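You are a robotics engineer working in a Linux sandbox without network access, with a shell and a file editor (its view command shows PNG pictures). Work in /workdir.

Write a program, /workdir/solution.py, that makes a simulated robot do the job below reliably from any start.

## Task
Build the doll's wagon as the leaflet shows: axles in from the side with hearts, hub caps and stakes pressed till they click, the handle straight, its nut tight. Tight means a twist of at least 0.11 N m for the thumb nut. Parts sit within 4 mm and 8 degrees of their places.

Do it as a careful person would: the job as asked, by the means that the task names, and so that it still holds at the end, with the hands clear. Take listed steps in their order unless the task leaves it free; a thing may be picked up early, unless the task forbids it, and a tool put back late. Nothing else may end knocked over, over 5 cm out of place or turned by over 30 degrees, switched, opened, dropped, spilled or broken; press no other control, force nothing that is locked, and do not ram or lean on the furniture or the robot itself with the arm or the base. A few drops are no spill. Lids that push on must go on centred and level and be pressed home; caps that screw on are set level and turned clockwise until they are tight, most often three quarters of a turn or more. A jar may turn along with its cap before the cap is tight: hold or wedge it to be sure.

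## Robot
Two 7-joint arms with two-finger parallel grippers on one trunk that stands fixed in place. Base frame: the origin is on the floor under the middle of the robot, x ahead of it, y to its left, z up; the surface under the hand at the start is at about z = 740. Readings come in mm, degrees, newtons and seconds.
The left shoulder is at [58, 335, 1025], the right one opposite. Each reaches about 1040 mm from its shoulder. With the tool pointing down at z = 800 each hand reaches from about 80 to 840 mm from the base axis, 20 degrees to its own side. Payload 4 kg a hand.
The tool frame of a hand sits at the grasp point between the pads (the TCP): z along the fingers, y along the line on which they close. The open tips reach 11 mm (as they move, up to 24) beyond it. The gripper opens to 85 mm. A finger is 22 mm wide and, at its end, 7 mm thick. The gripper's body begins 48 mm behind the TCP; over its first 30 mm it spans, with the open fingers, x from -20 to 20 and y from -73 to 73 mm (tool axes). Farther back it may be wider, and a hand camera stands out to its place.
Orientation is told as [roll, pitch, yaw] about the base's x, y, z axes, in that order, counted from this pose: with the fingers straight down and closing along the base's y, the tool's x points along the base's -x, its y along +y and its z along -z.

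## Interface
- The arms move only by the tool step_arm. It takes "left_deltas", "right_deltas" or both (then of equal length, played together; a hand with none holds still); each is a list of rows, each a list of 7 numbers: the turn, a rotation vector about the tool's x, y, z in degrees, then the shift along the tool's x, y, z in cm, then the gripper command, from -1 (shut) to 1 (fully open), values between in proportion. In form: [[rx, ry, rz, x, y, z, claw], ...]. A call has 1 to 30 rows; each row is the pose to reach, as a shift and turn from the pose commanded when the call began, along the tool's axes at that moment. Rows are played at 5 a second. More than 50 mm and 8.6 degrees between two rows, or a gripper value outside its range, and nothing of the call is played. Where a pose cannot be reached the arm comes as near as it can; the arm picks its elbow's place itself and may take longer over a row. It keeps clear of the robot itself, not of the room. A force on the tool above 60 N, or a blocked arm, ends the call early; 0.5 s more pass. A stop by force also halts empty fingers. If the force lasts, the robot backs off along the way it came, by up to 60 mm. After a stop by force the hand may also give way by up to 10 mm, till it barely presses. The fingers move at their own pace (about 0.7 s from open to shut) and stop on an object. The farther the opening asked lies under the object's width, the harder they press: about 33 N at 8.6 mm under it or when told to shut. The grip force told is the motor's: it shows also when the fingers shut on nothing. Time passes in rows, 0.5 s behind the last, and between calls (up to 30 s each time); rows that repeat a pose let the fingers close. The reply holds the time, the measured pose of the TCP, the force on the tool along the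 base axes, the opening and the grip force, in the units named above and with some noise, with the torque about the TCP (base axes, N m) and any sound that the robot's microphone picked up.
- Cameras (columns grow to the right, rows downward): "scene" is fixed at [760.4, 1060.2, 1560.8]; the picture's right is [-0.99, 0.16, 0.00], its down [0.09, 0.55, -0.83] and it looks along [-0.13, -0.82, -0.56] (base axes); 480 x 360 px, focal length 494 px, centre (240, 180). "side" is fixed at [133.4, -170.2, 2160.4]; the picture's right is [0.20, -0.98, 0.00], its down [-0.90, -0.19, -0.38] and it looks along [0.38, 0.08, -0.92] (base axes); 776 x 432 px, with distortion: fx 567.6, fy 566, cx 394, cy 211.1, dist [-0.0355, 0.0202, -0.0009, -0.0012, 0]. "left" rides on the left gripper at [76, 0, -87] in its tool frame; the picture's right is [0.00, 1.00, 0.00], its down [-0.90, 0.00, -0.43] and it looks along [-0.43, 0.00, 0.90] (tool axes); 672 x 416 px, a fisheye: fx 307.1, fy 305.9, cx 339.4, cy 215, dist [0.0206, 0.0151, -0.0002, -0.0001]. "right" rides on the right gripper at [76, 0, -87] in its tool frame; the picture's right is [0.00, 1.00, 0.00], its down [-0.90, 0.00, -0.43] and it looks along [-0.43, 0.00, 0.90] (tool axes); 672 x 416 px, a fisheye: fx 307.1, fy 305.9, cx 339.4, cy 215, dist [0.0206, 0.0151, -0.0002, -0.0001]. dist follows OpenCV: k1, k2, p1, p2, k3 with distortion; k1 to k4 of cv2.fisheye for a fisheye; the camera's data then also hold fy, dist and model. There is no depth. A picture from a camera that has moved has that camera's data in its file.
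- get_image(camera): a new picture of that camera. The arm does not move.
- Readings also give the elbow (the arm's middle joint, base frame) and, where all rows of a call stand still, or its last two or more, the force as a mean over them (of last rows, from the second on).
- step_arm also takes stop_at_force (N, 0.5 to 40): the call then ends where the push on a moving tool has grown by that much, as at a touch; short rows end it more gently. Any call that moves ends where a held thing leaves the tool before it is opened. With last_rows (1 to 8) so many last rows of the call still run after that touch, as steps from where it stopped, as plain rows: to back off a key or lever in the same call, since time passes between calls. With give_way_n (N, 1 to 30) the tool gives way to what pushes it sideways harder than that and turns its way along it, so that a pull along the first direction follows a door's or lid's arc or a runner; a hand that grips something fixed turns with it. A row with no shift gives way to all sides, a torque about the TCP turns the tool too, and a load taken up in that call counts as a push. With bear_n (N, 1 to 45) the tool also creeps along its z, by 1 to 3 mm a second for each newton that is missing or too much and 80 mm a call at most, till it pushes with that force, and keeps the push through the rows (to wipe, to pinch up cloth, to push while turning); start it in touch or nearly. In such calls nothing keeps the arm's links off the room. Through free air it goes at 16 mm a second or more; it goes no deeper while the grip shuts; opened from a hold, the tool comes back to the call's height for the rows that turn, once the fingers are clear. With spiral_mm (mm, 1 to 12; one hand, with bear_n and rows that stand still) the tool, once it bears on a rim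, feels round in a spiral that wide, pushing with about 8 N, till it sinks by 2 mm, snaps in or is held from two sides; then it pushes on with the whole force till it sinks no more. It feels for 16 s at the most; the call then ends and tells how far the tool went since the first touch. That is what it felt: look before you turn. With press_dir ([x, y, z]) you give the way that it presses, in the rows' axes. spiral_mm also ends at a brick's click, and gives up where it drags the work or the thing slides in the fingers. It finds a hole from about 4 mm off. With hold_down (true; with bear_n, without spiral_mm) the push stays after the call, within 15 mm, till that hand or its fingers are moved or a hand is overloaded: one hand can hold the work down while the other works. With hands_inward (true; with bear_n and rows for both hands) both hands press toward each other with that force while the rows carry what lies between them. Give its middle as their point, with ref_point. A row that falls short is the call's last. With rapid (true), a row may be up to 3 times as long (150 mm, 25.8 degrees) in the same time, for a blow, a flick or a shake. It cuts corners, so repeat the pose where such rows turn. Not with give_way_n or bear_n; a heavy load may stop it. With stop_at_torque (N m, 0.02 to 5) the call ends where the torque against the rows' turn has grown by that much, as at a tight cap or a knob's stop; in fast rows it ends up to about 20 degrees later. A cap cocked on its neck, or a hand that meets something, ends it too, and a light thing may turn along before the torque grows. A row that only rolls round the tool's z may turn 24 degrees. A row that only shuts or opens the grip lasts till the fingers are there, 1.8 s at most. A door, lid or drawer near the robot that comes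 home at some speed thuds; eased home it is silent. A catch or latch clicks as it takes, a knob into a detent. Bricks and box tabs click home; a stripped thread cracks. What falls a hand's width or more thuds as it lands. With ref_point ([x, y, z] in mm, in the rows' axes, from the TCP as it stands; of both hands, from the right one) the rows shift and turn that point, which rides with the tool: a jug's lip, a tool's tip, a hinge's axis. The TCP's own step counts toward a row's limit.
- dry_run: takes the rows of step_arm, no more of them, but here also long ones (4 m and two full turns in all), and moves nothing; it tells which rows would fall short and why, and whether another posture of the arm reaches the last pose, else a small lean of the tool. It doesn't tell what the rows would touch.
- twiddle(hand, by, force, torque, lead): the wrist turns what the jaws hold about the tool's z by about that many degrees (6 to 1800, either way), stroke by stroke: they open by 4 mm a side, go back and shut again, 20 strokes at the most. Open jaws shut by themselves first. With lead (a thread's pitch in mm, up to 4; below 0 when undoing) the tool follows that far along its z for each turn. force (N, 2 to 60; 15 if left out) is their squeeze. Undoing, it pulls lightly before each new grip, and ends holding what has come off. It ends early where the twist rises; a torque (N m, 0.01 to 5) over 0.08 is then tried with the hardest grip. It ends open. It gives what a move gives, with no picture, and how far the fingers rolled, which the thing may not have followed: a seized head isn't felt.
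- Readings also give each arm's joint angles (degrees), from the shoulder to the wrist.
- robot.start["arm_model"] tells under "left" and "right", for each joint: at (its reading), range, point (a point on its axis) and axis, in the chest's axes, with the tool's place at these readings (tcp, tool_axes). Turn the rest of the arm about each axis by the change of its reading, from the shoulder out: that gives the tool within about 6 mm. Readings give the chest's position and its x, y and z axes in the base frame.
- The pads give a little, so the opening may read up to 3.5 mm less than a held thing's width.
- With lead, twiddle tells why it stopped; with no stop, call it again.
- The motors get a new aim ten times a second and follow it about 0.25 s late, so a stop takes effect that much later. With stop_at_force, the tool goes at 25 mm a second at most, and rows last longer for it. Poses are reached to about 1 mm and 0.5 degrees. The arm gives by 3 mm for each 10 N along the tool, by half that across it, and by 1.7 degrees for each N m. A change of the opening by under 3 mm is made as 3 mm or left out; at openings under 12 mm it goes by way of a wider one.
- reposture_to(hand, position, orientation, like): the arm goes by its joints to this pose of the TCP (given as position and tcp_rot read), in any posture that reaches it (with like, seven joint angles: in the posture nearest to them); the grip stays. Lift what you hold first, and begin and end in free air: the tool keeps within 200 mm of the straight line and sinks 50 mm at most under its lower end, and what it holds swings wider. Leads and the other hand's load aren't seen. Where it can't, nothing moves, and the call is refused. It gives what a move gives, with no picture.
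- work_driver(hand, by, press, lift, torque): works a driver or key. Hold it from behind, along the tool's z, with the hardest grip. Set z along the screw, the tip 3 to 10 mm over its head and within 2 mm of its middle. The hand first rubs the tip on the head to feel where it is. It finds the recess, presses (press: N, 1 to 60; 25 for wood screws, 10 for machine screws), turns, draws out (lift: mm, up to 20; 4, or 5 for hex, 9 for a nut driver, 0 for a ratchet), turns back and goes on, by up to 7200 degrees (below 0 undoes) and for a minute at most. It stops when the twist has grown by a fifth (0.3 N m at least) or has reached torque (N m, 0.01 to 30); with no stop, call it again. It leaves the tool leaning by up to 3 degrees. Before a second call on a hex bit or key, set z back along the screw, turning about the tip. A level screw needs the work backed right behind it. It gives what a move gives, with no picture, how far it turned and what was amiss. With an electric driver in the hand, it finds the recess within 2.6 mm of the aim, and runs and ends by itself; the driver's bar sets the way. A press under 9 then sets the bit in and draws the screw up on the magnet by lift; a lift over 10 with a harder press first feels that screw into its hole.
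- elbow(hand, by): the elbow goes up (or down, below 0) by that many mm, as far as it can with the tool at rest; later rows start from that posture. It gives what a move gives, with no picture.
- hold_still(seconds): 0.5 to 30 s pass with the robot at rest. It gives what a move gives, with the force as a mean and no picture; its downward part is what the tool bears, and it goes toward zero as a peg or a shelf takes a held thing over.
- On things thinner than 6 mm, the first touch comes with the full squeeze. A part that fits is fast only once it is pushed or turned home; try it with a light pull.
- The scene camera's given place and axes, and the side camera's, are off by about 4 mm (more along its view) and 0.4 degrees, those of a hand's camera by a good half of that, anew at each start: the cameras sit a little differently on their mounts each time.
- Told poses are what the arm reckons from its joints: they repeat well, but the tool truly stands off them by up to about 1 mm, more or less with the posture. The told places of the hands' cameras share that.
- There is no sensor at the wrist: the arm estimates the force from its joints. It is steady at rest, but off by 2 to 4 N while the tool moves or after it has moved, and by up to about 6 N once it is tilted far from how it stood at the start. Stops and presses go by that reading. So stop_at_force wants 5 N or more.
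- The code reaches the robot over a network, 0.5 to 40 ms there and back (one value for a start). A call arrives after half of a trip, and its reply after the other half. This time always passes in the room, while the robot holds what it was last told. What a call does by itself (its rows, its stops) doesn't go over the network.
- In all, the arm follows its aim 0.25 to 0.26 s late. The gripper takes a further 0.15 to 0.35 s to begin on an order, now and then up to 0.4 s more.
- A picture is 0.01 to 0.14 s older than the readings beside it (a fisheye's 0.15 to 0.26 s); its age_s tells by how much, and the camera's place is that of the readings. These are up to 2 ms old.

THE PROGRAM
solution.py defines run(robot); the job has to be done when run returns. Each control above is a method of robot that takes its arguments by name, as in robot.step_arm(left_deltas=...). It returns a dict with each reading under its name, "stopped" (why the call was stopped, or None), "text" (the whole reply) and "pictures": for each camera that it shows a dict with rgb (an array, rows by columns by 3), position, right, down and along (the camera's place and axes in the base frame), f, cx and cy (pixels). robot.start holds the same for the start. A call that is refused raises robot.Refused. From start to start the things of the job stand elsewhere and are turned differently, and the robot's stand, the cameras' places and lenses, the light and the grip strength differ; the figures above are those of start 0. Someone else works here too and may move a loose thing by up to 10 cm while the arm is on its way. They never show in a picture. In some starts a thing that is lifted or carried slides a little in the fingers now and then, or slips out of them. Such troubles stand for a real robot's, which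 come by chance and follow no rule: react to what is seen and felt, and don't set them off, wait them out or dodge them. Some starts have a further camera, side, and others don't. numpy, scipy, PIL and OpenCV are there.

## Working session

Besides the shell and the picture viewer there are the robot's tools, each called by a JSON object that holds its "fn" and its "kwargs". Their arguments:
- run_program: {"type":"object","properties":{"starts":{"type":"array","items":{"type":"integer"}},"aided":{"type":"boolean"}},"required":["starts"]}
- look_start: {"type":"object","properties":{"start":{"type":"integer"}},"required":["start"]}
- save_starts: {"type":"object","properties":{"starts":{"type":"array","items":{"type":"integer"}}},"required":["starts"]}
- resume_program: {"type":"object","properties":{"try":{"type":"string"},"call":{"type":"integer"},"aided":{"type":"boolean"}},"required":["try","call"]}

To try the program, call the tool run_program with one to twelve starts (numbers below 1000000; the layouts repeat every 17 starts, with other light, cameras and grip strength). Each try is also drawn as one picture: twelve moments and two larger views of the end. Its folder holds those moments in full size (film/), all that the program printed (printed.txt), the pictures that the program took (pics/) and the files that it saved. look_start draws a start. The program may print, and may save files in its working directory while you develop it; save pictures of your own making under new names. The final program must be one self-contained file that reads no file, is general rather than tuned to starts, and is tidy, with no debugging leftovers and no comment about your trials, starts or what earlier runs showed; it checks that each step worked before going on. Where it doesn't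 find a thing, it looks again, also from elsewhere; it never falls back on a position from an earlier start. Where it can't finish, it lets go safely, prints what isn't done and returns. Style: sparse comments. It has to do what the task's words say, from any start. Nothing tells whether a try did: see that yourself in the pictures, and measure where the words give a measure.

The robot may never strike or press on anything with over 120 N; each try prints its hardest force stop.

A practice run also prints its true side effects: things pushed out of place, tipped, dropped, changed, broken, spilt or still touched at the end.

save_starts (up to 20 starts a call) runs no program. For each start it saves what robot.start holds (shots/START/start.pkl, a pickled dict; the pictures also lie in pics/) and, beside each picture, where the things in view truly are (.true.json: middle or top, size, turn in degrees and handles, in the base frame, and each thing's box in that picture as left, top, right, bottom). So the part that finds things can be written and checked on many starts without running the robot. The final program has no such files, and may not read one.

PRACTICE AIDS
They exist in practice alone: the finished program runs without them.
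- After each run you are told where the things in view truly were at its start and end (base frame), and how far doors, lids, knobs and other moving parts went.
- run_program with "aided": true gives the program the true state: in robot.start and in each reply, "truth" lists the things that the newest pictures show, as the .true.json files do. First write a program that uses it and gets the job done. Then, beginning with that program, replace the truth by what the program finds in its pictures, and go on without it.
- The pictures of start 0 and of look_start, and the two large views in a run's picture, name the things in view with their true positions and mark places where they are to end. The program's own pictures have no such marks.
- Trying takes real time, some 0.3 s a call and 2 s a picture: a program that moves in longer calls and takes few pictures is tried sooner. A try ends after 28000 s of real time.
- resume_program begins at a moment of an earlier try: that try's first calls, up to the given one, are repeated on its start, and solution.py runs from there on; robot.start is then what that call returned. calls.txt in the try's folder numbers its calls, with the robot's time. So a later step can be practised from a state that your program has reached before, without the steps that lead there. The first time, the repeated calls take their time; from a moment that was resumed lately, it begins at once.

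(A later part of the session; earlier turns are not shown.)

```bash
cd /workdir && ls -la . src dev && cat build.sh && cat src/a_geom.py src/b_vision.py
```

```text
.:
total 100
drwxr-xr-x 10 agent agent  4096 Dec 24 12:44 .
drwxr-xr-x 22 root  root   4096 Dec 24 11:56 ..
drwxr-xr-x  2 agent agent  4096 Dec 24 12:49 __pycache__
-rwxr-xr-x  1 agent agent   260 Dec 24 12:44 build.sh
drwxr-xr-x  2 agent agent  4096 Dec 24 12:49 dev
drwxr-xr-x  2 agent agent  4096 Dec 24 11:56 pics
drwxr-xr-x 12 agent agent  4096 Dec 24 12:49 runs
drwxr-xr-x 27 agent agent  4096 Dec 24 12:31 shots
-rw-r--r--  1 agent agent 52966 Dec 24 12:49 solution.py
drwxr-xr-x  2 agent agent  4096 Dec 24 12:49 src
drwxr-xr-x  3 agent agent  4096 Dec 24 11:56 start0
drwxr-xr-x  2 agent agent  4096 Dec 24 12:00 v
-rw-r--r--  1 agent agent   873 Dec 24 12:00 view.py

dev:
total 116
drwxr-xr-x  2 agent agent 4096 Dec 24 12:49 .
drwxr-xr-x 10 agent agent 4096 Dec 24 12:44 ..
-rw-r--r--  1 agent agent 4134 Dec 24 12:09 ba.py
-rw-r--r--  1 agent agent 1605 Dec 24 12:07 base0.py
-rw-r--r--  1 agent agent  721 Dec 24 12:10 cal.pkl
-rw-r--r--  1 agent agent  721 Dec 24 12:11 cal2.pkl
-rw-r--r--  1 agent agent  108 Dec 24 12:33 feat.py
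-rw-r--r--  1 agent agent 1689 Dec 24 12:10 fing.py
-rw-r--r--  1 agent agent 1226 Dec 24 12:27 m2.py
-rw-r--r--  1 agent agent  691 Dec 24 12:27 m3.py
-rw-r--r--  1 agent agent 1708 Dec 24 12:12 meas.py
-rw-r--r--  1 agent agent 2570 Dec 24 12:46 off.py
-rw-r--r--  1 agent agent  114 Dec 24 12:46 sub.py
-rw-r--r--  1 agent agent  661 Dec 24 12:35 t1.py
-rw-r--r--  1 agent agent 1561 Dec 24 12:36 t2.py
-rw-r--r--  1 agent agent 1052 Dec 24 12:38 t3.py
-rw-r--r--  1 agent agent 2307 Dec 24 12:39 t4.py
-rw-r--r--  1 agent agent 1291 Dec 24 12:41 t5.py
-rw-r--r--  1 agent agent  353 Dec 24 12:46 t6.py
-rw-r--r--  1 agent agent 4147 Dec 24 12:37 things0.pkl
-rw-r--r--  1 agent agent 4147 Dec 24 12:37 things4.pkl
-rw-r--r--  1 agent agent 4147 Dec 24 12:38 things9.pkl
-rw-r--r--  1 agent agent 3849 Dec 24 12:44 wrap.py
-rw-r--r--  1 agent agent  405 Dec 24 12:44 x1.py
-rw-r--r--  1 agent agent 3340 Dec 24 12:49 x2.py

src:
total 64
drwxr-xr-x  2 agent agent  4096 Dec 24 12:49 .
drwxr-xr-x 10 agent agent  4096 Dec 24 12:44 ..
-rw-r--r--  1 agent agent  5936 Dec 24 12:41 a_geom.py
-rw-r--r--  1 agent agent 16768 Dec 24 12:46 b_vision.py
-rw-r--r--  1 agent agent  5621 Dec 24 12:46 c_arm.py
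-rw-r--r--  1 agent agent  9917 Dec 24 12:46 d_rig.py
-rw-r--r--  1 agent agent  3624 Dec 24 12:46 e_find.py
-rw-r--r--  1 agent agent  3911 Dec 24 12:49 f_handle.py
#!/bin/bash
# build.sh [experiment]: dev build with wrapper, or the final file
cd /workdir
if [ -n "$1" ]; then cat src/[a-y]_*.py dev/wrap.py "$1" > solution.py; else cat src/[a-z]_*.py > solution.py; fi
python3 -m py_compile solution.py && wc -l solution.py
"""Builds the doll's wagon with two arms and their hand cameras. Lengths in mm, angles in degrees."""
import itertools

import cv2
import numpy as np
from scipy.spatial import ConvexHull
from scipy.spatial.transform import Rotation

TABLE = 740.0
X, Y, Z = np.eye(3)
inv, norm = np.linalg.inv, np.linalg.norm


class Trouble(Exception):
    """A step did not work."""


# ---------------------------------------------------------------- poses

def shift(x=0.0, y=0.0, z=0.0):
    T = np.eye(4)
    T[:3, 3] = x, y, z
    return T


def turn(vector):
    T = np.eye(4)
    T[:3, :3] = cv2.Rodrigues(np.radians(np.asarray(vector, float)))[0]
    return T


def turn_of(T):
    return Rotation.from_matrix(T[:3, :3]).as_rotvec(degrees=True)


def unit(v):
    return v / (norm(v, axis=-1, keepdims=True) + 1e-12)


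def frame(origin, z, x):
    """The pose with this z axis and with its x axis as near to x as can be."""
    T = shift(*origin)
    T[:3, 2] = unit(np.asarray(z, float))
    T[:3, 1] = unit(np.cross(T[:3, 2], x))
    T[:3, 0] = np.cross(T[:3, 1], T[:3, 2])
    return T


def put(T, points):
    return np.asarray(points, float) @ T[:3, :3].T + T[:3, 3]


def about(point, T):
    return shift(*point) @ T @ shift(*-np.asarray(point, float))


def level(x, y, yaw, z=TABLE):
    return shift(x, y, z) @ turn(Z * yaw)


def heading(v):
    return np.degrees(np.arctan2(v[1], v[0]))


def angle(a, b):
    return np.degrees(np.arccos(np.clip(unit(a) @ unit(b), -1, 1)))


def wrap(degrees):
    return (degrees + 180) % 360 - 180


def between(A, B, s):
    D = inv(A) @ B
    return A @ shift(*D[:3, 3] * s) @ turn(turn_of(D) * s)


# ---------------------------------------------------------------- shapes

class Solid:
    """A convex piece. Paint (a hole, a disc) is only seen, never touched."""

    def __init__(self, points, colour=None, paint=False):
        points = np.asarray(points, float)
        hull = ConvexHull(points)
        self.colour, self.paint = colour, paint
        self.corners = points[hull.vertices]
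        self.planes = hull.equations[np.unique(hull.equations.round(3), axis=0, return_index=True)[1]]
        self.centre = (points.min(0) + points.max(0)) / 2
        self.radius = norm(points - self.centre, axis=1).max()
        step = max(5.0, self.radius / 9)
        edges = {tuple(sorted(e)) for t in hull.simplices for e in itertools.combinations(t, 2)}
        skin = np.vstack([np.linspace(points[i], points[j], int(norm(points[i] - points[j]) / step) + 2)
                          for i, j in sorted(edges)])
        skin = skin[np.argsort(-norm(skin - self.centre, axis=1), kind="stable")]
        self.skin = skin[np.unique(np.round((skin - self.centre) / step), axis=0, return_index=True)[1]]

    def distance(self, points):
        return (points @ self.planes[:, :3].T + self.planes[:, 3]).max(-1)


def box(xs, ys, zs, colour=None, bevel=0.0):
    corners = np.array(list(itertools.product(xs, ys, zs)), float)
    inward = np.sign(corners.mean(0) - corners) * bevel
    return Solid(np.vstack([corners + inward * (1 - e) for e in np.eye(3)]), colour)


def lathe(profile, colour=None, at=np.eye(4), sides=24, **more):
    """A solid round the z axis of `at`, from (z, radius) pairs."""
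    a = np.arange(sides) * 2 * np.pi / sides
    return Solid(put(at, [(r * c, r * s, z) for z, r in profile for c, s in zip(np.cos(a), np.sin(a))]),
                 colour, **more)


def spot(point, normal, radius, colour="hole", proud=0.2):
    at = frame(point, normal, np.roll(normal, 1))
    return lathe([(proud - 0.05, radius), (proud, radius)], colour, at, paint=True)


def rail(length, colour):
    return [box((-length / 2, length / 2), (-11, 11), (0, 10), colour, 0.8)] + [
        spot((s * (length / 2 - 13), 0, z), n, 5.5) for s in (-1, 1) for z, n in ((10, Z), (0, -Z))]


AXLES = (62, -62)                       # the body's frame: deck top, x to the tongue, z up when on its wheels
AXLE_DEPTH, HALF_WIDTH, STUD = -44, 55, (142, 0, -30)
CORNERS = [(-87, 42), (-87, -42), (87, 42), (87, -42)]
SHAFT = 151

# Axles, caps and stakes have their origin at the leading end and go in along their z.
SHAPES = {
    "body": [box((-100, 100), (-55, 55), (-10, 0), "red", 0.8), box((73, 172), (-12, 12), (-40, -30), "wood", 0.6),
             lathe([(0, 3), (25, 3)], "steel", shift(*STUD), 12)]
            + [box((x - 11, x + 11), (-55, 55), (-56, -10), "wood", 0.6) for x in AXLES]
            + [spot((x, s * 55, AXLE_DEPTH), s * Y, 3.5) for x in AXLES for s in (-1, 1)]
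            + [spot((x, y, 0), Z, 3.7) for x, y in CORNERS],
    "wheel": [lathe([(-7, 26.5), (-5.5, 28), (5.5, 28), (7, 26.5)], "black", sides=32)]
             + [spot(s * 7 * Z, s * Z, 19.75, "yellow") for s in (-1, 1)]
             + [spot(s * 7 * Z, s * Z, 5, proud=0.4) for s in (-1, 1)],
    "axle": [lathe([(-SHAFT, 3), (-2, 3), (0, 1.5)], "pale", sides=16),
             lathe([(-SHAFT - 12, 8), (-SHAFT - 11, 9), (-SHAFT, 9)], "white")],
    "cap": [lathe([(-13, 7.3), (-11, 8.8), (0, 8.8)], "blue"), spot((0, 0, 0), Z, 3.7)],
    "stake": [lathe([(-9, 3.5), (-2, 3.5), (0, 1.8)], "wood", sides=16), lathe([(-21, 8.5), (-9, 8.5)], "wood"),
              lathe([(-48, 3), (-46, 4.9), (-21, 4.9)], "wood", sides=16)],
    "long rail": rail(200, "white"),
    "short rail": rail(110, "blue"),
    "handle": [box((-11, 90), (-11, 11), (0, 9), "red", 0.8), box((87, 101), (-24, 24), (0, 9), "red", 1.2),
               spot((0, 0, 9), Z, 4.4), spot((0, 0, 0), -Z, 4.4)],
    "nut": [lathe([(0, 10.5), (1.5, 11.9), (12.5, 11.9), (14, 10.5)], "brass"), spot((0, 0, 14), Z, 4)],
    "rack": [box((-49, 49), (-74, 74), (0, 16), "brown")],
    "cradle": [box((-60, 60), (-40, 40), (0, 6), "brown")]
              + [box((x - 4.5, x + 4.5), (-40, 40), (6, 23), "brown") for x in (-45, 45)],
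    "block": [box((-20, 20), (-80, 80), (0, 20), "brown")] + [spot((0, y, 20), Z, 3.7) for y in (-60, -20, 20, 60)],
}


class Thing:
    """A part or fixture. Its pose T counts from what it is on: the room, a hand or another thing."""

    def __init__(self, kind, T, on=None, solids=None):
        self.kind, self.T, self.on = kind, T, on
        self.solids = solids or SHAPES[kind]
        corners = np.vstack([s.corners for s in self.solids])
        self.centre = (corners.min(0) + corners.max(0)) / 2

    def base(self, view=None):
        return np.eye(4) if self.on is None else self.on.pose(view)

    def pose(self, view=None):
        return self.base(view) @ self.T

    def middle(self):
        return put(self.pose(), self.centre)

    def move_to(self, on):
        T = self.pose()
        self.on = on
        self.T = inv(self.base()) @ T

    def rides(self, other):
        return self is other or self.on is other or isinstance(self.on, Thing) and self.on.rides(other)

    def pieces(self, view=None):
        T = self.pose(view)
        return [(s, T) for s in self.solids]


def first_hit(origin, rays, pieces):
    """For each ray the index of the nearest piece it meets (-1 for none) and the distance."""
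    who, depth = np.full(len(rays), -1), np.full(len(rays), np.inf)
    for i, (solid, T) in enumerate(pieces):
        start = (origin - T[:3, 3]) @ T[:3, :3]
        local = rays @ T[:3, :3]
        to = solid.centre - start
        near = np.flatnonzero(to @ to - (local @ to) ** 2 < solid.radius ** 2)
        if len(near):
            slope = local[near] @ solid.planes[:, :3].T + 1e-12
            t = -(solid.planes[:, :3] @ start + solid.planes[:, 3]) / slope
            enter, leave = np.where(slope < 0, t, -np.inf).max(1), np.where(slope > 0, t, np.inf).min(1)
            hit = (enter < leave) & (enter > 0) & (enter < depth[near])
            who[near[hit]], depth[near[hit]] = i, enter[hit]
    return who, depth


def separation(pieces, others, enough=40.0):
    """The smallest gap between two sets of pieces, up to `enough`; negative where they overlap."""
    pieces, others = ([p for p in group if not p[0].paint] for group in (pieces, others))
    if not pieces or not others:
        return enough
    centres = np.array([put(T, s.centre) for s, T in pieces])
    radii = np.array([s.radius for s, _ in pieces])
    for b, B in others:
        back = inv(B)
        bound = b.distance(put(back, centres)) - radii
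        for i in np.argsort(bound):
            if bound[i] >= enough:
                break
            a, A = pieces[i]
            enough = min(enough, b.distance(put(back @ A, a.skin)).min())
            if b.radius < 200:
                enough = min(enough, a.distance(put(inv(A) @ B, b.skin)).min())
    return enough


# ---------------------------------------------------------------- seeing

def ramp(x, low, high):
    return np.clip((x - low) / (high - low), 0, 1)


def sample(image, uv):
    uv = uv.astype(np.float32)
    return cv2.remap(image, uv[..., 0], uv[..., 1], cv2.INTER_LINEAR, borderMode=cv2.BORDER_REPLICATE)


class View:
    """A hand camera's picture, balanced so that the table is a neutral 1."""

    def __init__(self, hand, picture, hands):
        self.hand = hand
        self.tools = {h: h.T for h in hands}
        self.arms = [piece for h in hands for piece in h.pieces()]
        self.focal = np.array([picture["f"], picture["fy"]])
        self.centre = np.array([picture["cx"], picture["cy"]])
        self.bend = np.r_[np.asarray(picture["dist"])[3::-1], 1]
        rgb = np.asarray(picture["rgb"], np.float32)
        self.size = np.array(rgb.shape[1::-1])
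        few = cv2.blur(rgb, (5, 5))[::4, ::4].reshape(-1, 3) + 1
        few = few[few.sum(1) > np.percentile(few.sum(1), 50)]
        tint = few / few.mean(1, keepdims=True)
        if hand.tint is None:
            hand.tint = np.median(tint, 0)
        plain = norm(tint - hand.tint, axis=1) < 0.1
        white = np.median(few[plain], 0) if plain.sum() > 300 else hand.tint * np.median(few.mean(1))
        self.rgb = (rgb / white).astype(np.float32)
        self.maps = {}

    def pose(self):
        return self.tools[self.hand] @ self.hand.mount

    def lens(self, points):
        r = norm(points[..., :2], axis=-1, keepdims=True) + 1e-9
        t = np.arctan2(r, points[..., 2:])
        return points[..., :2] / r * t * np.polyval(self.bend, np.minimum(t * t, 2)) * self.focal + self.centre

    def project(self, points):
        return self.lens(put(inv(self.pose()), points))

    def rays(self, uv):
        xy = (uv - self.centre) / self.focal
        t = r = norm(xy, axis=-1, keepdims=True) + 1e-9
        for _ in range(6):
            t = r / np.polyval(self.bend, t * t)
        return np.concatenate([xy / r * np.sin(t), np.cos(t)], -1) @ self.pose()[:3, :3].T

    def holds(self, uv, margin=4):
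        inside = ((uv > margin) & (uv < self.size - 1 - margin)).all(-1)
        return inside & (norm(uv - self.centre, axis=-1) < 0.48 * self.size[0])

    def likeness(self, colour):
        if colour not in self.maps:
            soft = cv2.GaussianBlur(self.rgb, (0, 0), 0.7) + 0.04
            r, g, b = np.log(soft).transpose(2, 0, 1)
            value = soft.max(2)
            red = ramp(r - g - 0.5 * (g - b), 0.45, 0.95)
            warm = (g - b - 0.3 * np.maximum(r - g, 0)) * (1 - red)
            if colour == "hole":
                image = -np.log(value) / 0.7
            elif colour == "dot":
                image = ramp(value / cv2.morphologyEx(value, cv2.MORPH_CLOSE, np.ones((25, 25))), 0.8, 0.35)
            elif colour == "white":
                around = cv2.medianBlur(np.clip(value * 150, 0, 255).astype(np.uint8), 81) / np.float32(150)
                image = ramp(soft.min(2) / (around + 0.01), 0.85, 1.12)
            else:
                image = {"red": red, "blue": ramp(b - r, 0.25, 0.8), "wood": ramp(warm, 0.08, 0.28),
                         "pale": ramp(warm, 0.05, 0.2) * ramp(warm, 0.55, 0.35) * ramp(value, 0.4, 0.8),
                         "brown": ramp(warm, 0.25, 0.45) * ramp(r - g, 0.12, 0.25),
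                         "brass": ramp(warm, 0.35, 0.75), "yellow": ramp(2 * g - b - r, 0.35, 0.8),
                         "black": ramp(value, 0.55, 0.3) * ramp(warm, 0.35, 0.15) * (1 - red),
                         }.get(colour, 0 * red)
            self.maps[colour] = image.astype(np.float32)
        return self.maps[colour]

    def covered(self, pieces):
        """The mask of the pixels that these pieces fill."""
        mask = np.zeros(self.size[::-1], np.uint8)
        for solid, T in (p for p in pieces if p[0].colour):
            points = put(inv(self.pose()) @ T, solid.skin)
            uv = self.lens(points[unit(points)[:, 2] > 0.2])
            if len(uv) > 2:
                cv2.fillConvexPoly(mask, cv2.convexHull(uv.astype(np.int32)), 1)
        return cv2.dilate(mask, np.ones((7, 7)))

    def outline(self, solid, T):
        """Points round the solid's silhouette (its own frame), their pixels and the outward normals."""
        seen = inv(self.pose()) @ T
        corners = put(seen, solid.corners)
        flat = corners @ frame((0, 0, 0), put(seen, solid.centre), X + 0.01 * Y)[:3, :3]
        flat = flat[:, :2] / np.maximum(flat[:, 2:], 1)
        ring = cv2.convexHull(flat.astype(np.float32) * 1000, returnPoints=False)[:, 0]
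        ring = np.r_[ring, ring[0]]
        run = np.r_[0, np.cumsum(norm(np.diff(unit(corners[ring]), axis=0), axis=1))] * self.focal[0]
        count = int(np.clip(run[-1] / 3, 12, 160))
        at = (np.arange(count) + 0.5) * run[-1] / count
        points, ahead = (np.stack([np.interp(at + d, run, c) for c in solid.corners[ring].T], 1) for d in (0, 0.2))
        uv = self.lens(put(seen, points))
        along = unit(self.lens(put(seen, ahead)) - uv)
        return points, uv, np.stack([along[:, 1], -along[:, 0]], 1)

    def edges(self, thing, scene, reach):
        """Where the picture has the thing's outline: points, normals, matched offsets, found flags, solids."""
        T, origin = thing.pose(self), self.pose()[:3, 3]
        own = [s for s in thing.solids if s.colour not in ("white", "steel")]
        pieces = [(s, T) for s in own] + [(s, T) for s in thing.solids if s not in own]
        pieces += [p for p in scene + self.arms if p[0].colour]
        rings = [self.outline(s, T) for s in own]
        index = np.concatenate([np.full(len(r[0]), i) for i, r in enumerate(rings)])
        points, uv, out = (np.vstack(part) for part in zip(*rings))
        probes = self.rays(np.vstack([uv - 0.8 * out, uv + 2.5 * out]))
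        who, depth = (a.reshape(2, -1) for a in first_hit(origin, probes, pieces))
        colours = np.array([s.colour for s, _ in pieces] + ["table"])
        inner, outer = colours[index], colours[who[1]]
        paint = np.array([s.paint for s in own])[index]
        clear = (depth[1] > norm(put(T, points) - origin, axis=1) - 3) & (inner != outer)
        clear &= (inner != "black") | (outer != "finger")
        keep = (who[0] == index) & clear & self.holds(uv) & (~paint | (who[1] >= 0) & (who[1] < len(thing.solids)))
        points, uv, out, index, inner, outer = (a[keep] for a in (points, uv, out, index, inner, outer))
        if not len(points):
            return points, out, np.zeros(0), np.zeros(0, bool), index

        t = np.arange(-reach - 1.5, reach + 1.6, 0.5)
        line = uv[:, None] + t[:, None] * out[:, None]
        profile = np.zeros(line.shape[:2])
        for colour in set(inner):
            profile[inner == colour] = sample(self.likeness(colour), line[inner == colour])
        for colour in set(outer) & {"red", "yellow", "black"}:
            some = (outer == colour) & (inner != "hole")
            if some.any():
                profile[some] = (profile[some] - sample(self.likeness(colour), line[some])) * 0.6
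        step = np.minimum(profile[:, :-6] - profile[:, 6:], 1.5)
        best = (step * (1 - 0.4 * (t[3:-3] / reach) ** 2)).argmax(1)
        offset = t[3:-3][best]
        found = step[np.arange(len(best)), best] > 0.3
        for _ in range(2):
            rgb = sample(self.rgb, uv[:, None] + (offset[:, None] + np.linspace(-2, 2, 9))[..., None] * out[:, None])
            span = rgb[:, :1] - rgb[:, -1:]
            share = np.clip(((rgb - rgb[:, -1:]) * span).sum(2) / ((span * span).sum(2) + 1e-6), 0, 1)
            offset = offset + np.clip((share.sum(1) - 4.5) * 0.5, -0.8, 0.8)
        return points, out, (uv * out).sum(1) + offset, found, index


FLAT = (15, 15, 0, 0, 0, 10)
FREE = (10, 10, 10, 15, 15, 15)


def fit(things, views, others, give=FLAT, reach=8, tune=False):
    """Moves the things till their outlines match the views; `give` is how far each may go along and about
    the axes of what it is on. With `tune` the camera's mount moves too. Returns the share matched of each."""
    sigma = np.r_[np.tile(give, len(things)), np.array([3, 3, 3, 0.5, 0.5, 0.5]) * tune] + 1e-6
    total = np.zeros(len(sigma))
    for width in (reach, max(reach / 2, 3), 3, 2):
        marks = [(i, v, *v.edges(t, [p for o in others if o is not t for p in o.pieces(v)], width))
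                 for i, t in enumerate(things) for v in views]
        for tolerance in (0.7 * width, 0.45 * width, 0.3 * width):
            H, g = np.diag(sigma ** -2), -total * sigma ** -2
            hits, counts = np.zeros(len(things)), np.zeros(len(things))
            for i, view, points, out, target, found, index in marks:
                thing = things[i]
                to_camera = inv(view.pose()) @ thing.base(view)
                placed = put(thing.T, points)
                seen = put(to_camera, placed)
                now = (view.lens(seen) * out).sum(1)
                slope = np.stack([(view.lens(seen + 0.1 * e) * out).sum(1) - now for e in np.eye(3)], 1) / 0.1
                pull = slope @ to_camera[:3, :3]
                J = np.hstack([pull, np.radians(np.cross(placed - put(thing.T, thing.centre), pull)),
                               -slope, -np.radians(np.cross(seen, slope))])
                error = target - now
                sharp = np.array([3.0 if s.paint else 1.0 for s in thing.solids if s.colour not in ("white", "steel")])
                weight = found * sharp[index] / (1 + (error / tolerance) ** 2) ** 2 / 2
                slots = np.r_[6 * i:6 * i + 6, -6:0]
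                H[np.ix_(slots, slots)] += J.T @ (J * weight[:, None])
                g[slots] += J.T @ (weight * error)
                hits[i] += (found & (abs(error) < 1.3)).sum()
                counts[i] += len(found)
            step = np.linalg.solve(H, g)
            total += step
            for thing, d in zip(things, step.reshape(-1, 6)):
                thing.T = shift(*d[:3]) @ about(put(thing.T, thing.centre), turn(d[3:])) @ thing.T
            if tune:
                views[0].hand.mount = views[0].hand.mount @ shift(*step[-6:-3]) @ turn(step[-3:])
    return hits / np.maximum(counts, 15)


# How each kind lies: its pose over a spot of the table, the colours to look for at their heights, the turns to try.
STANDING = turn(Y * 90)
WHEEL_SLOTS = [shift(x, y, 34) @ STANDING for x in (-28, 28) for y in (-40, 40)]
AXLE_SLOTS = [shift(86.5, y, 21) @ STANDING for y in (-22, 22)]
LIES = {
    "body": (turn(X * 180), {"red": 10, "wood": 50}, range(0, 360, 4)),
    "rack": (shift(), {"brown": 16, "black": 52}, range(0, 180, 4)),
    "cradle": (shift(), {"brown": 12, "pale": 23}, range(0, 360, 3)),
    "block": (shift(), {"brown": 18, "dot": 20}, range(0, 180, 3)),
    "long rail": (shift(), {"white": 10, "dot": 10}, np.arange(0, 180, 1.5)),
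    "short rail": (shift(), {"blue": 7}, range(0, 180, 4)),
    "handle": (shift(-45), {"red": 6}, range(0, 360, 5)),
    "nut": (shift(), {"brass": 9}, [0]),
    "cap": (turn(X * 180), {"blue": 8}, [0]),
    "stake": (shift(23.8, 0, 10.8) @ turn(Y * 82), {"wood": 9}, range(0, 360, 12)),
}
CONTENTS = {"rack": [("wheel", T) for T in WHEEL_SLOTS], "cradle": [("axle", T) for T in AXLE_SLOTS]}
CELL = 2.0


def from_above(views, colour, height, corner, shape, blockers):
    """A map of the colour's likeness at that height over the table, merged from the views."""
    grid = np.dstack([*(np.indices(shape) * CELL + np.reshape(corner, (2, 1, 1))), np.full(shape, TABLE + height)])
    total, weights = np.zeros(shape), np.full(shape, 1e-4)
    for view in views:
        uv = view.project(grid)
        away = view.pose()[:3, 3] - grid
        far = norm(away, axis=2)
        hidden = view.covered(view.arms + [p for t in blockers for p in t.pieces(view)])
        weight = view.holds(uv) * (sample(hidden, uv) == 0) * (away[..., 2] / far) ** 3 * (300 / far) ** 2
        total += weight * sample(view.likeness(colour), uv)
        weights += weight
    return (total / weights).astype(np.float32)


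def stencil(pieces, colour, yaw):
    """Positive where the pieces show the colour from above, negative round that."""
    half = int(max(norm(put(T, s.corners)[:, :2], axis=1).max() for s, T in pieces) / CELL) + 7
    mask = np.zeros((2 * half + 1,) * 2, np.uint8)
    for solid, T in sorted(pieces, key=lambda p: put(p[1], p[0].corners)[:, 2].max()):
        xy = put(turn(Z * yaw) @ T, solid.corners)[:, 1::-1] / CELL + half
        shows = solid.colour == {"dot": "hole"}.get(colour, colour)
        cv2.fillConvexPoly(mask, cv2.convexHull((xy * 16).astype(np.int32)), int(shows), shift=4)
    inner = cv2.erode(mask, np.ones((3, 3))) + 0.3 * mask
    ring = cv2.dilate(mask, cv2.getStructuringElement(cv2.MORPH_ELLIPSE, (9, 9))) - mask
    return (inner / inner.sum() - ring / ring.sum()).astype(np.float32)


def search(kind, views, low, high, blockers=(), most=6):
    """The best matches of a kind between two corners of the table, as (score, pose)."""
    lie, colours, yaws = LIES[kind]
    pieces = [(s, lie) for s in SHAPES[kind]] + [(s, T) for k, T in CONTENTS.get(kind, []) for s in SHAPES[k]]
    pad = len(stencil(pieces, next(iter(colours)), 0)) // 2
    corner = np.asarray(low, float) - pad * CELL
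    shape = tuple((np.subtract(high, low) / CELL).astype(int) + 2 * pad + 1)
    maps = {c: from_above(views, c, h, corner, shape, blockers) for c, h in colours.items()}
    best, best_yaw = np.zeros(np.subtract(shape, 2 * pad)), np.zeros(np.subtract(shape, 2 * pad))
    for yaw in yaws:
        parts = [np.maximum(cv2.matchTemplate(maps[c], stencil(pieces, c, yaw), cv2.TM_CCORR), 0) for c in colours]
        score = np.prod(parts, 0) ** (1 / len(parts))
        best_yaw[score > best] = yaw
        best = np.maximum(best, score)
    found = []
    for _ in range(most):
        i, j = np.unravel_index(best.argmax(), best.shape)
        found.append((best[i, j], level(low[0] + i * CELL, low[1] + j * CELL, best_yaw[i, j]) @ lie))
        cv2.circle(best, (int(j), int(i)), 9, 0, -1)
    return found
```

```bash
cd /workdir && cat src/c_arm.py src/d_rig.py
```

```text
# ---------------------------------------------------------------- arms

MOUNT = frame((76, 0, -87), (-0.4298, 0, 0.9029), Y)
PALM = [box((-20, 20), (-38, 38), (-80, -62), "finger"),
        lathe([(-142, 42), (-85, 44), (-72, 30)], "finger", sides=12),
        lathe([(-340, 48), (-142, 46)], "arm", sides=12),
        Solid([(x, y, z) for x, z in ((56, -88), (94, -70), (110, -104), (95, -190), (40, -205), (40, -130))
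               for y in (-32, 32)])]
FINGERS = {}


def tip_of(width):
    """How far the finger tips reach beyond the TCP at an opening."""
    return np.sqrt(57.5 ** 2 - (width / 2 - 5.5) ** 2) - 33


def gripper(width):
    width = int(round(np.clip(width, 0, 85)))
    if width not in FINGERS:
        w, t = width / 2, tip_of(width)
        outlines = [(11, [(w, t), (w + 7.5, t), (w + 9, t - 37), (w, t - 37)]),
                    (13.5, [(w + 8, t - 25), (w + 31, t - 47), (w + 31, t - 57), (w + 1, t - 48)]),
                    (19.5, [(w + 2, t - 41), (w + 13, t - 41), (20, -80), (7, -80)]),
                    (9, [(w + 31, t - 49), (w + 20, t - 54), (30, -88), (62 + width / 12, -64 - width / 3.5)])]
        FINGERS[width] = [Solid([(x, s * y, z) for y, z in yz for x in (-half, half)], "finger")
                          for half, yz in outlines for s in (-1, 1)]
    return FINGERS[width] + PALM


def spin(axis, degrees):
    return turn(axis * degrees)[:3, :3]


class Hand:
    def __init__(self, start, name):
        self.name = name
        self.side = 1 if name == "left" else -1
        self.mount, self.tint, self.claw, self.busy = MOUNT, None, 1.0, False
        model = start["arm_model"][name]
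        chest = frame(start["chest position"], start["chest axes"][2], start["chest axes"][0])
        self.rest, self.limits = np.array(model["at"]), np.array(model["range"])
        self.points, self.axes = put(chest, model["point"]), unit(np.array(model["axis"]) @ chest[:3, :3].T)
        self.tool = chest @ frame(model["tcp"], model["tool_axes"][2], model["tool_axes"][0])
        straight, (self.shoulder, elbow, wrist) = self.forward(np.zeros(7))
        self.straight, self.stem = straight[:3, :3], norm(straight[:3, 3] - wrist)
        self.signs = np.sign([turn_of(self.forward(e)[0] @ inv(straight)).sum() for e in np.eye(7)])
        self.bones = elbow[2] - self.shoulder[2], wrist[2] - elbow[2]
        self.links = [lathe([(-30, r), (b + 30, r)], "arm", sides=10) for b, r in zip(self.bones, (56, 48))]
        self.read(start)

    def read(self, reply):
        get = lambda key: np.array(reply[f"{self.name}_{key}"], float)
        self.T = shift(*get("position"))
        self.T[:3, :3] = Rotation.from_euler("xyz", get("tcp_rot"), degrees=True).as_matrix() * [-1, 1, -1]
        self.q, self.width, self.force = get("joint angles"), float(get("grip_width")), get("ft_force")

    def pose(self, view=None):
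        return view.tools[self] if view else self.T

    def forward(self, q):
        """The tool's pose and the places of shoulder, elbow and wrist at these joint angles."""
        T, joints = np.eye(4), []
        for point, axis, by in zip(self.points, self.axes, q - self.rest):
            joints.append(put(T, point))
            T = T @ about(point, turn(axis * by))
        return T @ self.tool, joints[1::2]

    def joints(self, T, swivel=0.0):
        """Joint angles for a pose with the elbow up (swivelled inward by that much); None if out of reach."""
        wrist = aim = T[:3, 3] - self.stem * T[:3, 2]
        a, b = self.bones
        for _ in range(3):
            line = aim - self.shoulder
            d = norm(line)
            if not 200 < d < a + b - 1:
                return None
            up = spin(line / d, self.side * swivel) @ unit(Z - line * line[2] / d ** 2)
            hinge = np.cross(up, line / d)
            upper = spin(hinge, -np.degrees(np.arccos((a * a + d * d - b * b) / (2 * a * d)))) @ line / d
            A = np.column_stack([np.cross(hinge, upper), hinge, upper])
            bend = angle(upper, line - a * upper)
            first, second = (Rotation.from_matrix(M).as_euler("ZYZ", degrees=True)
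                             for M in (A, (A @ spin(Y, bend)).T @ T[:3, :3] @ self.straight.T))
            if abs(first[2]) > 100:
                first = wrap(first * [1, -1, 1] + [180, 0, 180])
            q = np.r_[first, bend, second] * self.signs
            aim = aim + wrist - self.forward(q)[1][2]
        return q

    def strain(self, q):
        """How awkward a posture is: 0 is easy, 1 and more is not to be used."""
        if q is None:
            return 9.0
        room = np.minimum(q - self.limits[:, 0], self.limits[:, 1] - q)
        return max(*(1 - (room - 4) / 20), (45 - q[5]) / 27, (38 - q[3]) / 20, 0)

    def posture(self, T):
        """The easiest of a few postures for a pose, and its strain."""
        best = None, 9.0
        for swivel in (0, 20, -20, 40):
            q = self.joints(T, swivel)
            cost = self.strain(q) + abs(swivel) / 100
            if cost < best[1]:
                best = q, cost
            if q is None or best[1] < 0.3:
                break
        return best

    def pieces(self, T=None, width=None, q=None):
        """The gripper and, where the joint angles are known, the arm."""
        if T is None:
            T, q = self.T, self.q
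        pieces = [(s, T) for s in gripper(self.width if width is None else width)]
        if q is not None:
            joints = self.forward(q)[1]
            pieces += [(s, frame(a, b - a, X + 0.1 * Y)) for s, a, b in zip(self.links, joints, joints[1:])]
        return pieces


def pointing(yaw, tilt=0.0):
    """The tool pointing down, turned by yaw and tilted with its camera side up."""
    return turn(Z * yaw) @ turn(Y * (180 + tilt))


def eased(count):
    """Shares of a way for its rows: evenly spaced but for a gentle start and end."""
    pace = np.minimum(np.minimum(np.arange(count + 3) + 1, np.arange(count + 3)[::-1] + 1) / 2.5, 1)
    return np.cumsum(pace) / pace.sum()


def rows_for(A, B, step=38.0):
    return int(max(norm(B[:3, 3] - A[:3, 3]) / step, norm(turn_of(inv(A) @ B)) / min(7.0, step / 2))) + 1


TOP = Thing("table", shift(), solids=[box((180, 1100), (-1000, 1500), (TABLE - 40, TABLE))])
TRUNK = Thing("trunk", shift(), solids=[box((-200, 150), (-480, 480), (0, 830)), box((-200, 90), (-90, 90), (0, 1700))])


def furniture(block):
    """The walls, the leaflets and the chair kit, which stand round the four-hole block."""
    leaflets = [Solid([(x, y, z) for x, z in ((42, 0), (183, 265), (245, 0)) for y in ys], "paper")
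                for ys in ((-180, 252), (588, 1020))]
    return Thing("room", shift(*block.T[:3, 3]), solids=leaflets + [
        box((-900, 400), (-900, -535), (-700, 1500)), box((250, 600), (-900, 1500), (-700, 1500)),
        box((-220, -120), (476, 666), (0, 160), "rods"), box((-230, 42), (600, 1100), (0, 30))])


class Rig:
    """The two arms in the room: moving without touching, and looking."""

    def __init__(self, robot):
        self.robot = robot
        self.hands = self.left, self.right = [Hand(robot.start, name) for name in ("left", "right")]
        self.things, self.fixed = [], [TRUNK]

    def call(self, control, **arguments):
        reply = getattr(self.robot, control)(**arguments)
        if control != "get_image":
            for hand in self.hands:
                hand.read(reply)
        return reply

    def other(self, hand):
        return self.right if hand is self.left else self.left

    def load(self, hand):
        return [t for t in self.things if t.rides(hand)]

    def obstacles(self, hand, skip=()):
        """What the hand has to miss; an idle other hand does not count, as it can be parked."""
        pieces = [p for t in self.things + self.fixed if not any(t.rides(s) for s in (hand, *skip)) for p in t.pieces()]
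        return pieces + (self.other(hand).pieces() if self.other(hand).busy else [])

    def cost(self, hand, T, width, obstacles):
        """How bad it is for the hand to be at T; infinite if it cannot be."""
        q, strain = hand.posture(T)
        if strain >= 1:
            return np.inf
        pieces = hand.pieces(T, width, q)
        gap = separation(pieces, obstacles, 10)
        return np.inf if gap < 1 or separation(pieces, TOP.pieces(), 1) < 0.5 else strain + 3 / gap - 0.3

    def play(self, hand, poses, **options):
        for first in range(0, len(poses), 23):
            steps = [inv(hand.T) @ T for T in poses[first:first + 23]]
            rows = [[*map(float, turn_of(D)), *map(float, D[:3, 3] / 10), hand.claw] for D in steps]
            reply = self.call("step_arm", **{hand.name + "_deltas": rows}, **options)
            if reply["stopped"]:
                break
        return reply

    def line(self, hand, T, step=25.0, **options):
        """Goes straight to T; returns why it stopped short, if it did."""
        start = hand.T
        return self.play(hand, [between(start, T, s) for s in eased(rows_for(start, T, step))], **options)["stopped"]

    def settle(self, hand, T):
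        """Goes straight to T and takes out what error is left."""
        for step in (20, 5, 5):
            if self.line(hand, T, step):
                raise Trouble("the arm was stopped")
            if norm(hand.T[:3, 3] - T[:3, 3]) < 0.6:
                break

    def grip(self, hand, width):
        hand.claw = float(np.clip(width / 42.5 - 1, -1, 1))
        self.play(hand, [hand.T] * 3)

    def leg(self, hand, A, qa, B, qb, steady):
        """Poses and postures from A to B: by the joints, or `steady`, turning only about the vertical."""
        if steady:
            rough = (qb - qa) @ (hand.signs * [1, 0, 0, 0, 0, 0, -1])
            yaw = rough + wrap(heading(B[:3, 1]) - heading(A[:3, 1]) - rough)
            unturned = about(B[:3, 3], turn(-Z * yaw)) @ B
            count = rows_for(A, unturned, 30) + int(abs(yaw) / 6.5)
            poses = [between(A, unturned, s) for s in eased(count)]
            poses = [about(T[:3, 3], turn(Z * yaw * s)) @ T for T, s in zip(poses, eased(count))]
            postures = [hand.joints(T) for T in poses]
            if any(hand.strain(q) > 1.1 for q in postures) or abs(np.diff([qa, *postures], axis=0))[:, 6].max() > 90:
                return None
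            return poses, postures
        rough = [hand.forward(qa + (qb - qa) * s)[0] for s in np.linspace(0, 1, 9)]
        count = int(max(rows_for(a, b, 38 / 10) for a, b in zip(rough, rough[1:])) * 0.8) + 1
        count = max(count, int(max(norm(turn_of(inv(a) @ b)) for a, b in zip(rough, rough[1:])) * 8 / 7) + 1)
        postures = [qa + (qb - qa) * s for s in eased(count)]
        return [hand.forward(q)[0] for q in postures[:-1]] + [B], postures

    def raised(self, hand, T, height):
        """A pose over T, drawn in toward the shoulder as far as need be, and its posture."""
        inward = unit((hand.shoulder - T[:3, 3]) * [1, 1, 0])
        for pull in (0, 50, 100, 160, -60):
            above = shift(*inward * pull + Z * height) @ T
            q, strain = hand.posture(above)
            if strain < 1:
                return above, q
        return None

    def way(self, hand, T, steady, obstacles):
        """The legs of the first clear way to T, or None."""
        start, goal = (hand.T, hand.q), (T, hand.posture(T)[0])
        load = [(s, inv(hand.T) @ P) for t in self.load(hand) for s, P in t.pieces()]
        width = max(hand.width, 42.5 * (hand.claw + 1))

        def gap(P, q):
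            return separation(hand.pieces(P, width, q) + [(s, P @ G) for s, G in load], obstacles, 20)

        ends = [(gap(P, q) - 1.5, P[:3, 3]) for P, q in (start, goal)]
        home = shift(470, 140 * hand.side, 1010) @ (shift(*-T[:3, 3]) @ T if steady else
                                                    pointing(hand.side * np.clip(160 - goal[1][6], 20, 300)))
        routes = [[]] + [[self.raised(hand, P, h) for P, h in ((hand.T, a), (T, b)) if h]
                         for a, b in ((60, 0), (0, 60), (60, 60), (130, 0), (0, 130), (130, 130), (220, 220))]
        routes += [route[:1] + [self.raised(hand, home, 0)] + route[1:] for route in ([], routes[3], routes[6])]
        for route in routes:
            if any(stop is None for stop in route):
                continue
            stops = [start, *route, goal]
            legs = [self.leg(hand, *a, *b, steady) for a, b in zip(stops, stops[1:])]
            if all(legs) and all(gap(P, q) >= min(18, *(g + 0.2 * norm(P[:3, 3] - p) for g, p in ends))
                                 for leg in legs for P, q in zip(*leg)):
                return legs
        return None

    def travel(self, hand, T, steady=False):
        other = self.other(hand)
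        q = hand.posture(T)[0]
        if q is None:
            raise Trouble("a place is out of reach")
        obstacles = self.obstacles(hand) + TOP.pieces()
        near = not other.busy and separation(hand.pieces(T, 85, q), other.pieces(), 130) < 130
        legs = None if near else self.way(hand, T, steady, obstacles + other.pieces())
        if legs is None and not other.busy:
            self.park(other)
            legs = self.way(hand, T, steady, obstacles + other.pieces())
        if legs is None:
            raise Trouble("no clear way")
        for poses, postures in legs:
            for part in np.array_split(np.arange(len(poses)), (len(poses) + 21) // 22):
                stopped = self.play(hand, [poses[i] for i in part])["stopped"]
                if stopped:
                    raise Trouble(f"stopped on the way: {stopped}")
                if norm(hand.forward(hand.q)[1][1] - hand.forward(postures[part[-1]])[1][1]) > 60:
                    self.reposture(hand, poses[part[-1]], postures[part[-1]])

    def reposture(self, hand, T, q):
        angles = Rotation.from_matrix(T[:3, :3] * [-1, 1, -1]).as_euler("xyz", degrees=True)
        try:
            self.call("reposture_to", hand=hand.name, position=T[:3, 3].tolist(), orientation=angles.tolist(),
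                      like=q.tolist())
        except self.robot.Refused:
            pass

    def park(self, hand):
        spot = shift(400, 360 * hand.side, 1000)
        if norm(hand.T[:3, 3] - spot[:3, 3]) > 20:
            yaw = np.clip(180 - hand.q[6], 40, 320)
            other = self.other(hand)
            busy, other.busy = other.busy, True
            try:
                self.travel(hand, spot @ pointing(hand.side * yaw))
            finally:
                other.busy = busy

    def look(self, hand):
        self.call("hold_still", seconds=0.5)
        return View(hand, self.call("get_image", camera=hand.name)["pictures"][hand.name], self.hands)

    def look_at(self, hand, point, distance, stances):
        """Looks at a point from the first of the (yaw, tilt) stances that the arm can take with ease."""
        obstacles, best = self.obstacles(hand), (np.inf, None)
        for rank, (yaw, tilt) in enumerate(stances):
            T = pointing(yaw, tilt)
            T = shift(*point - put(T @ MOUNT, (0, -0.05 * distance, distance))) @ T
            q, strain = hand.posture(T)
            if strain < 1 and strain + rank / 20 < best[0]:
                if separation(hand.pieces(T, 85, q), obstacles + TOP.pieces(), 15) >= 15:
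                    best = strain + rank / 20, T
        if best[1] is None:
            return None
        self.travel(hand, best[1])
        return self.look(hand)

    def scene(self):
        return self.things + self.fixed[1:]
```

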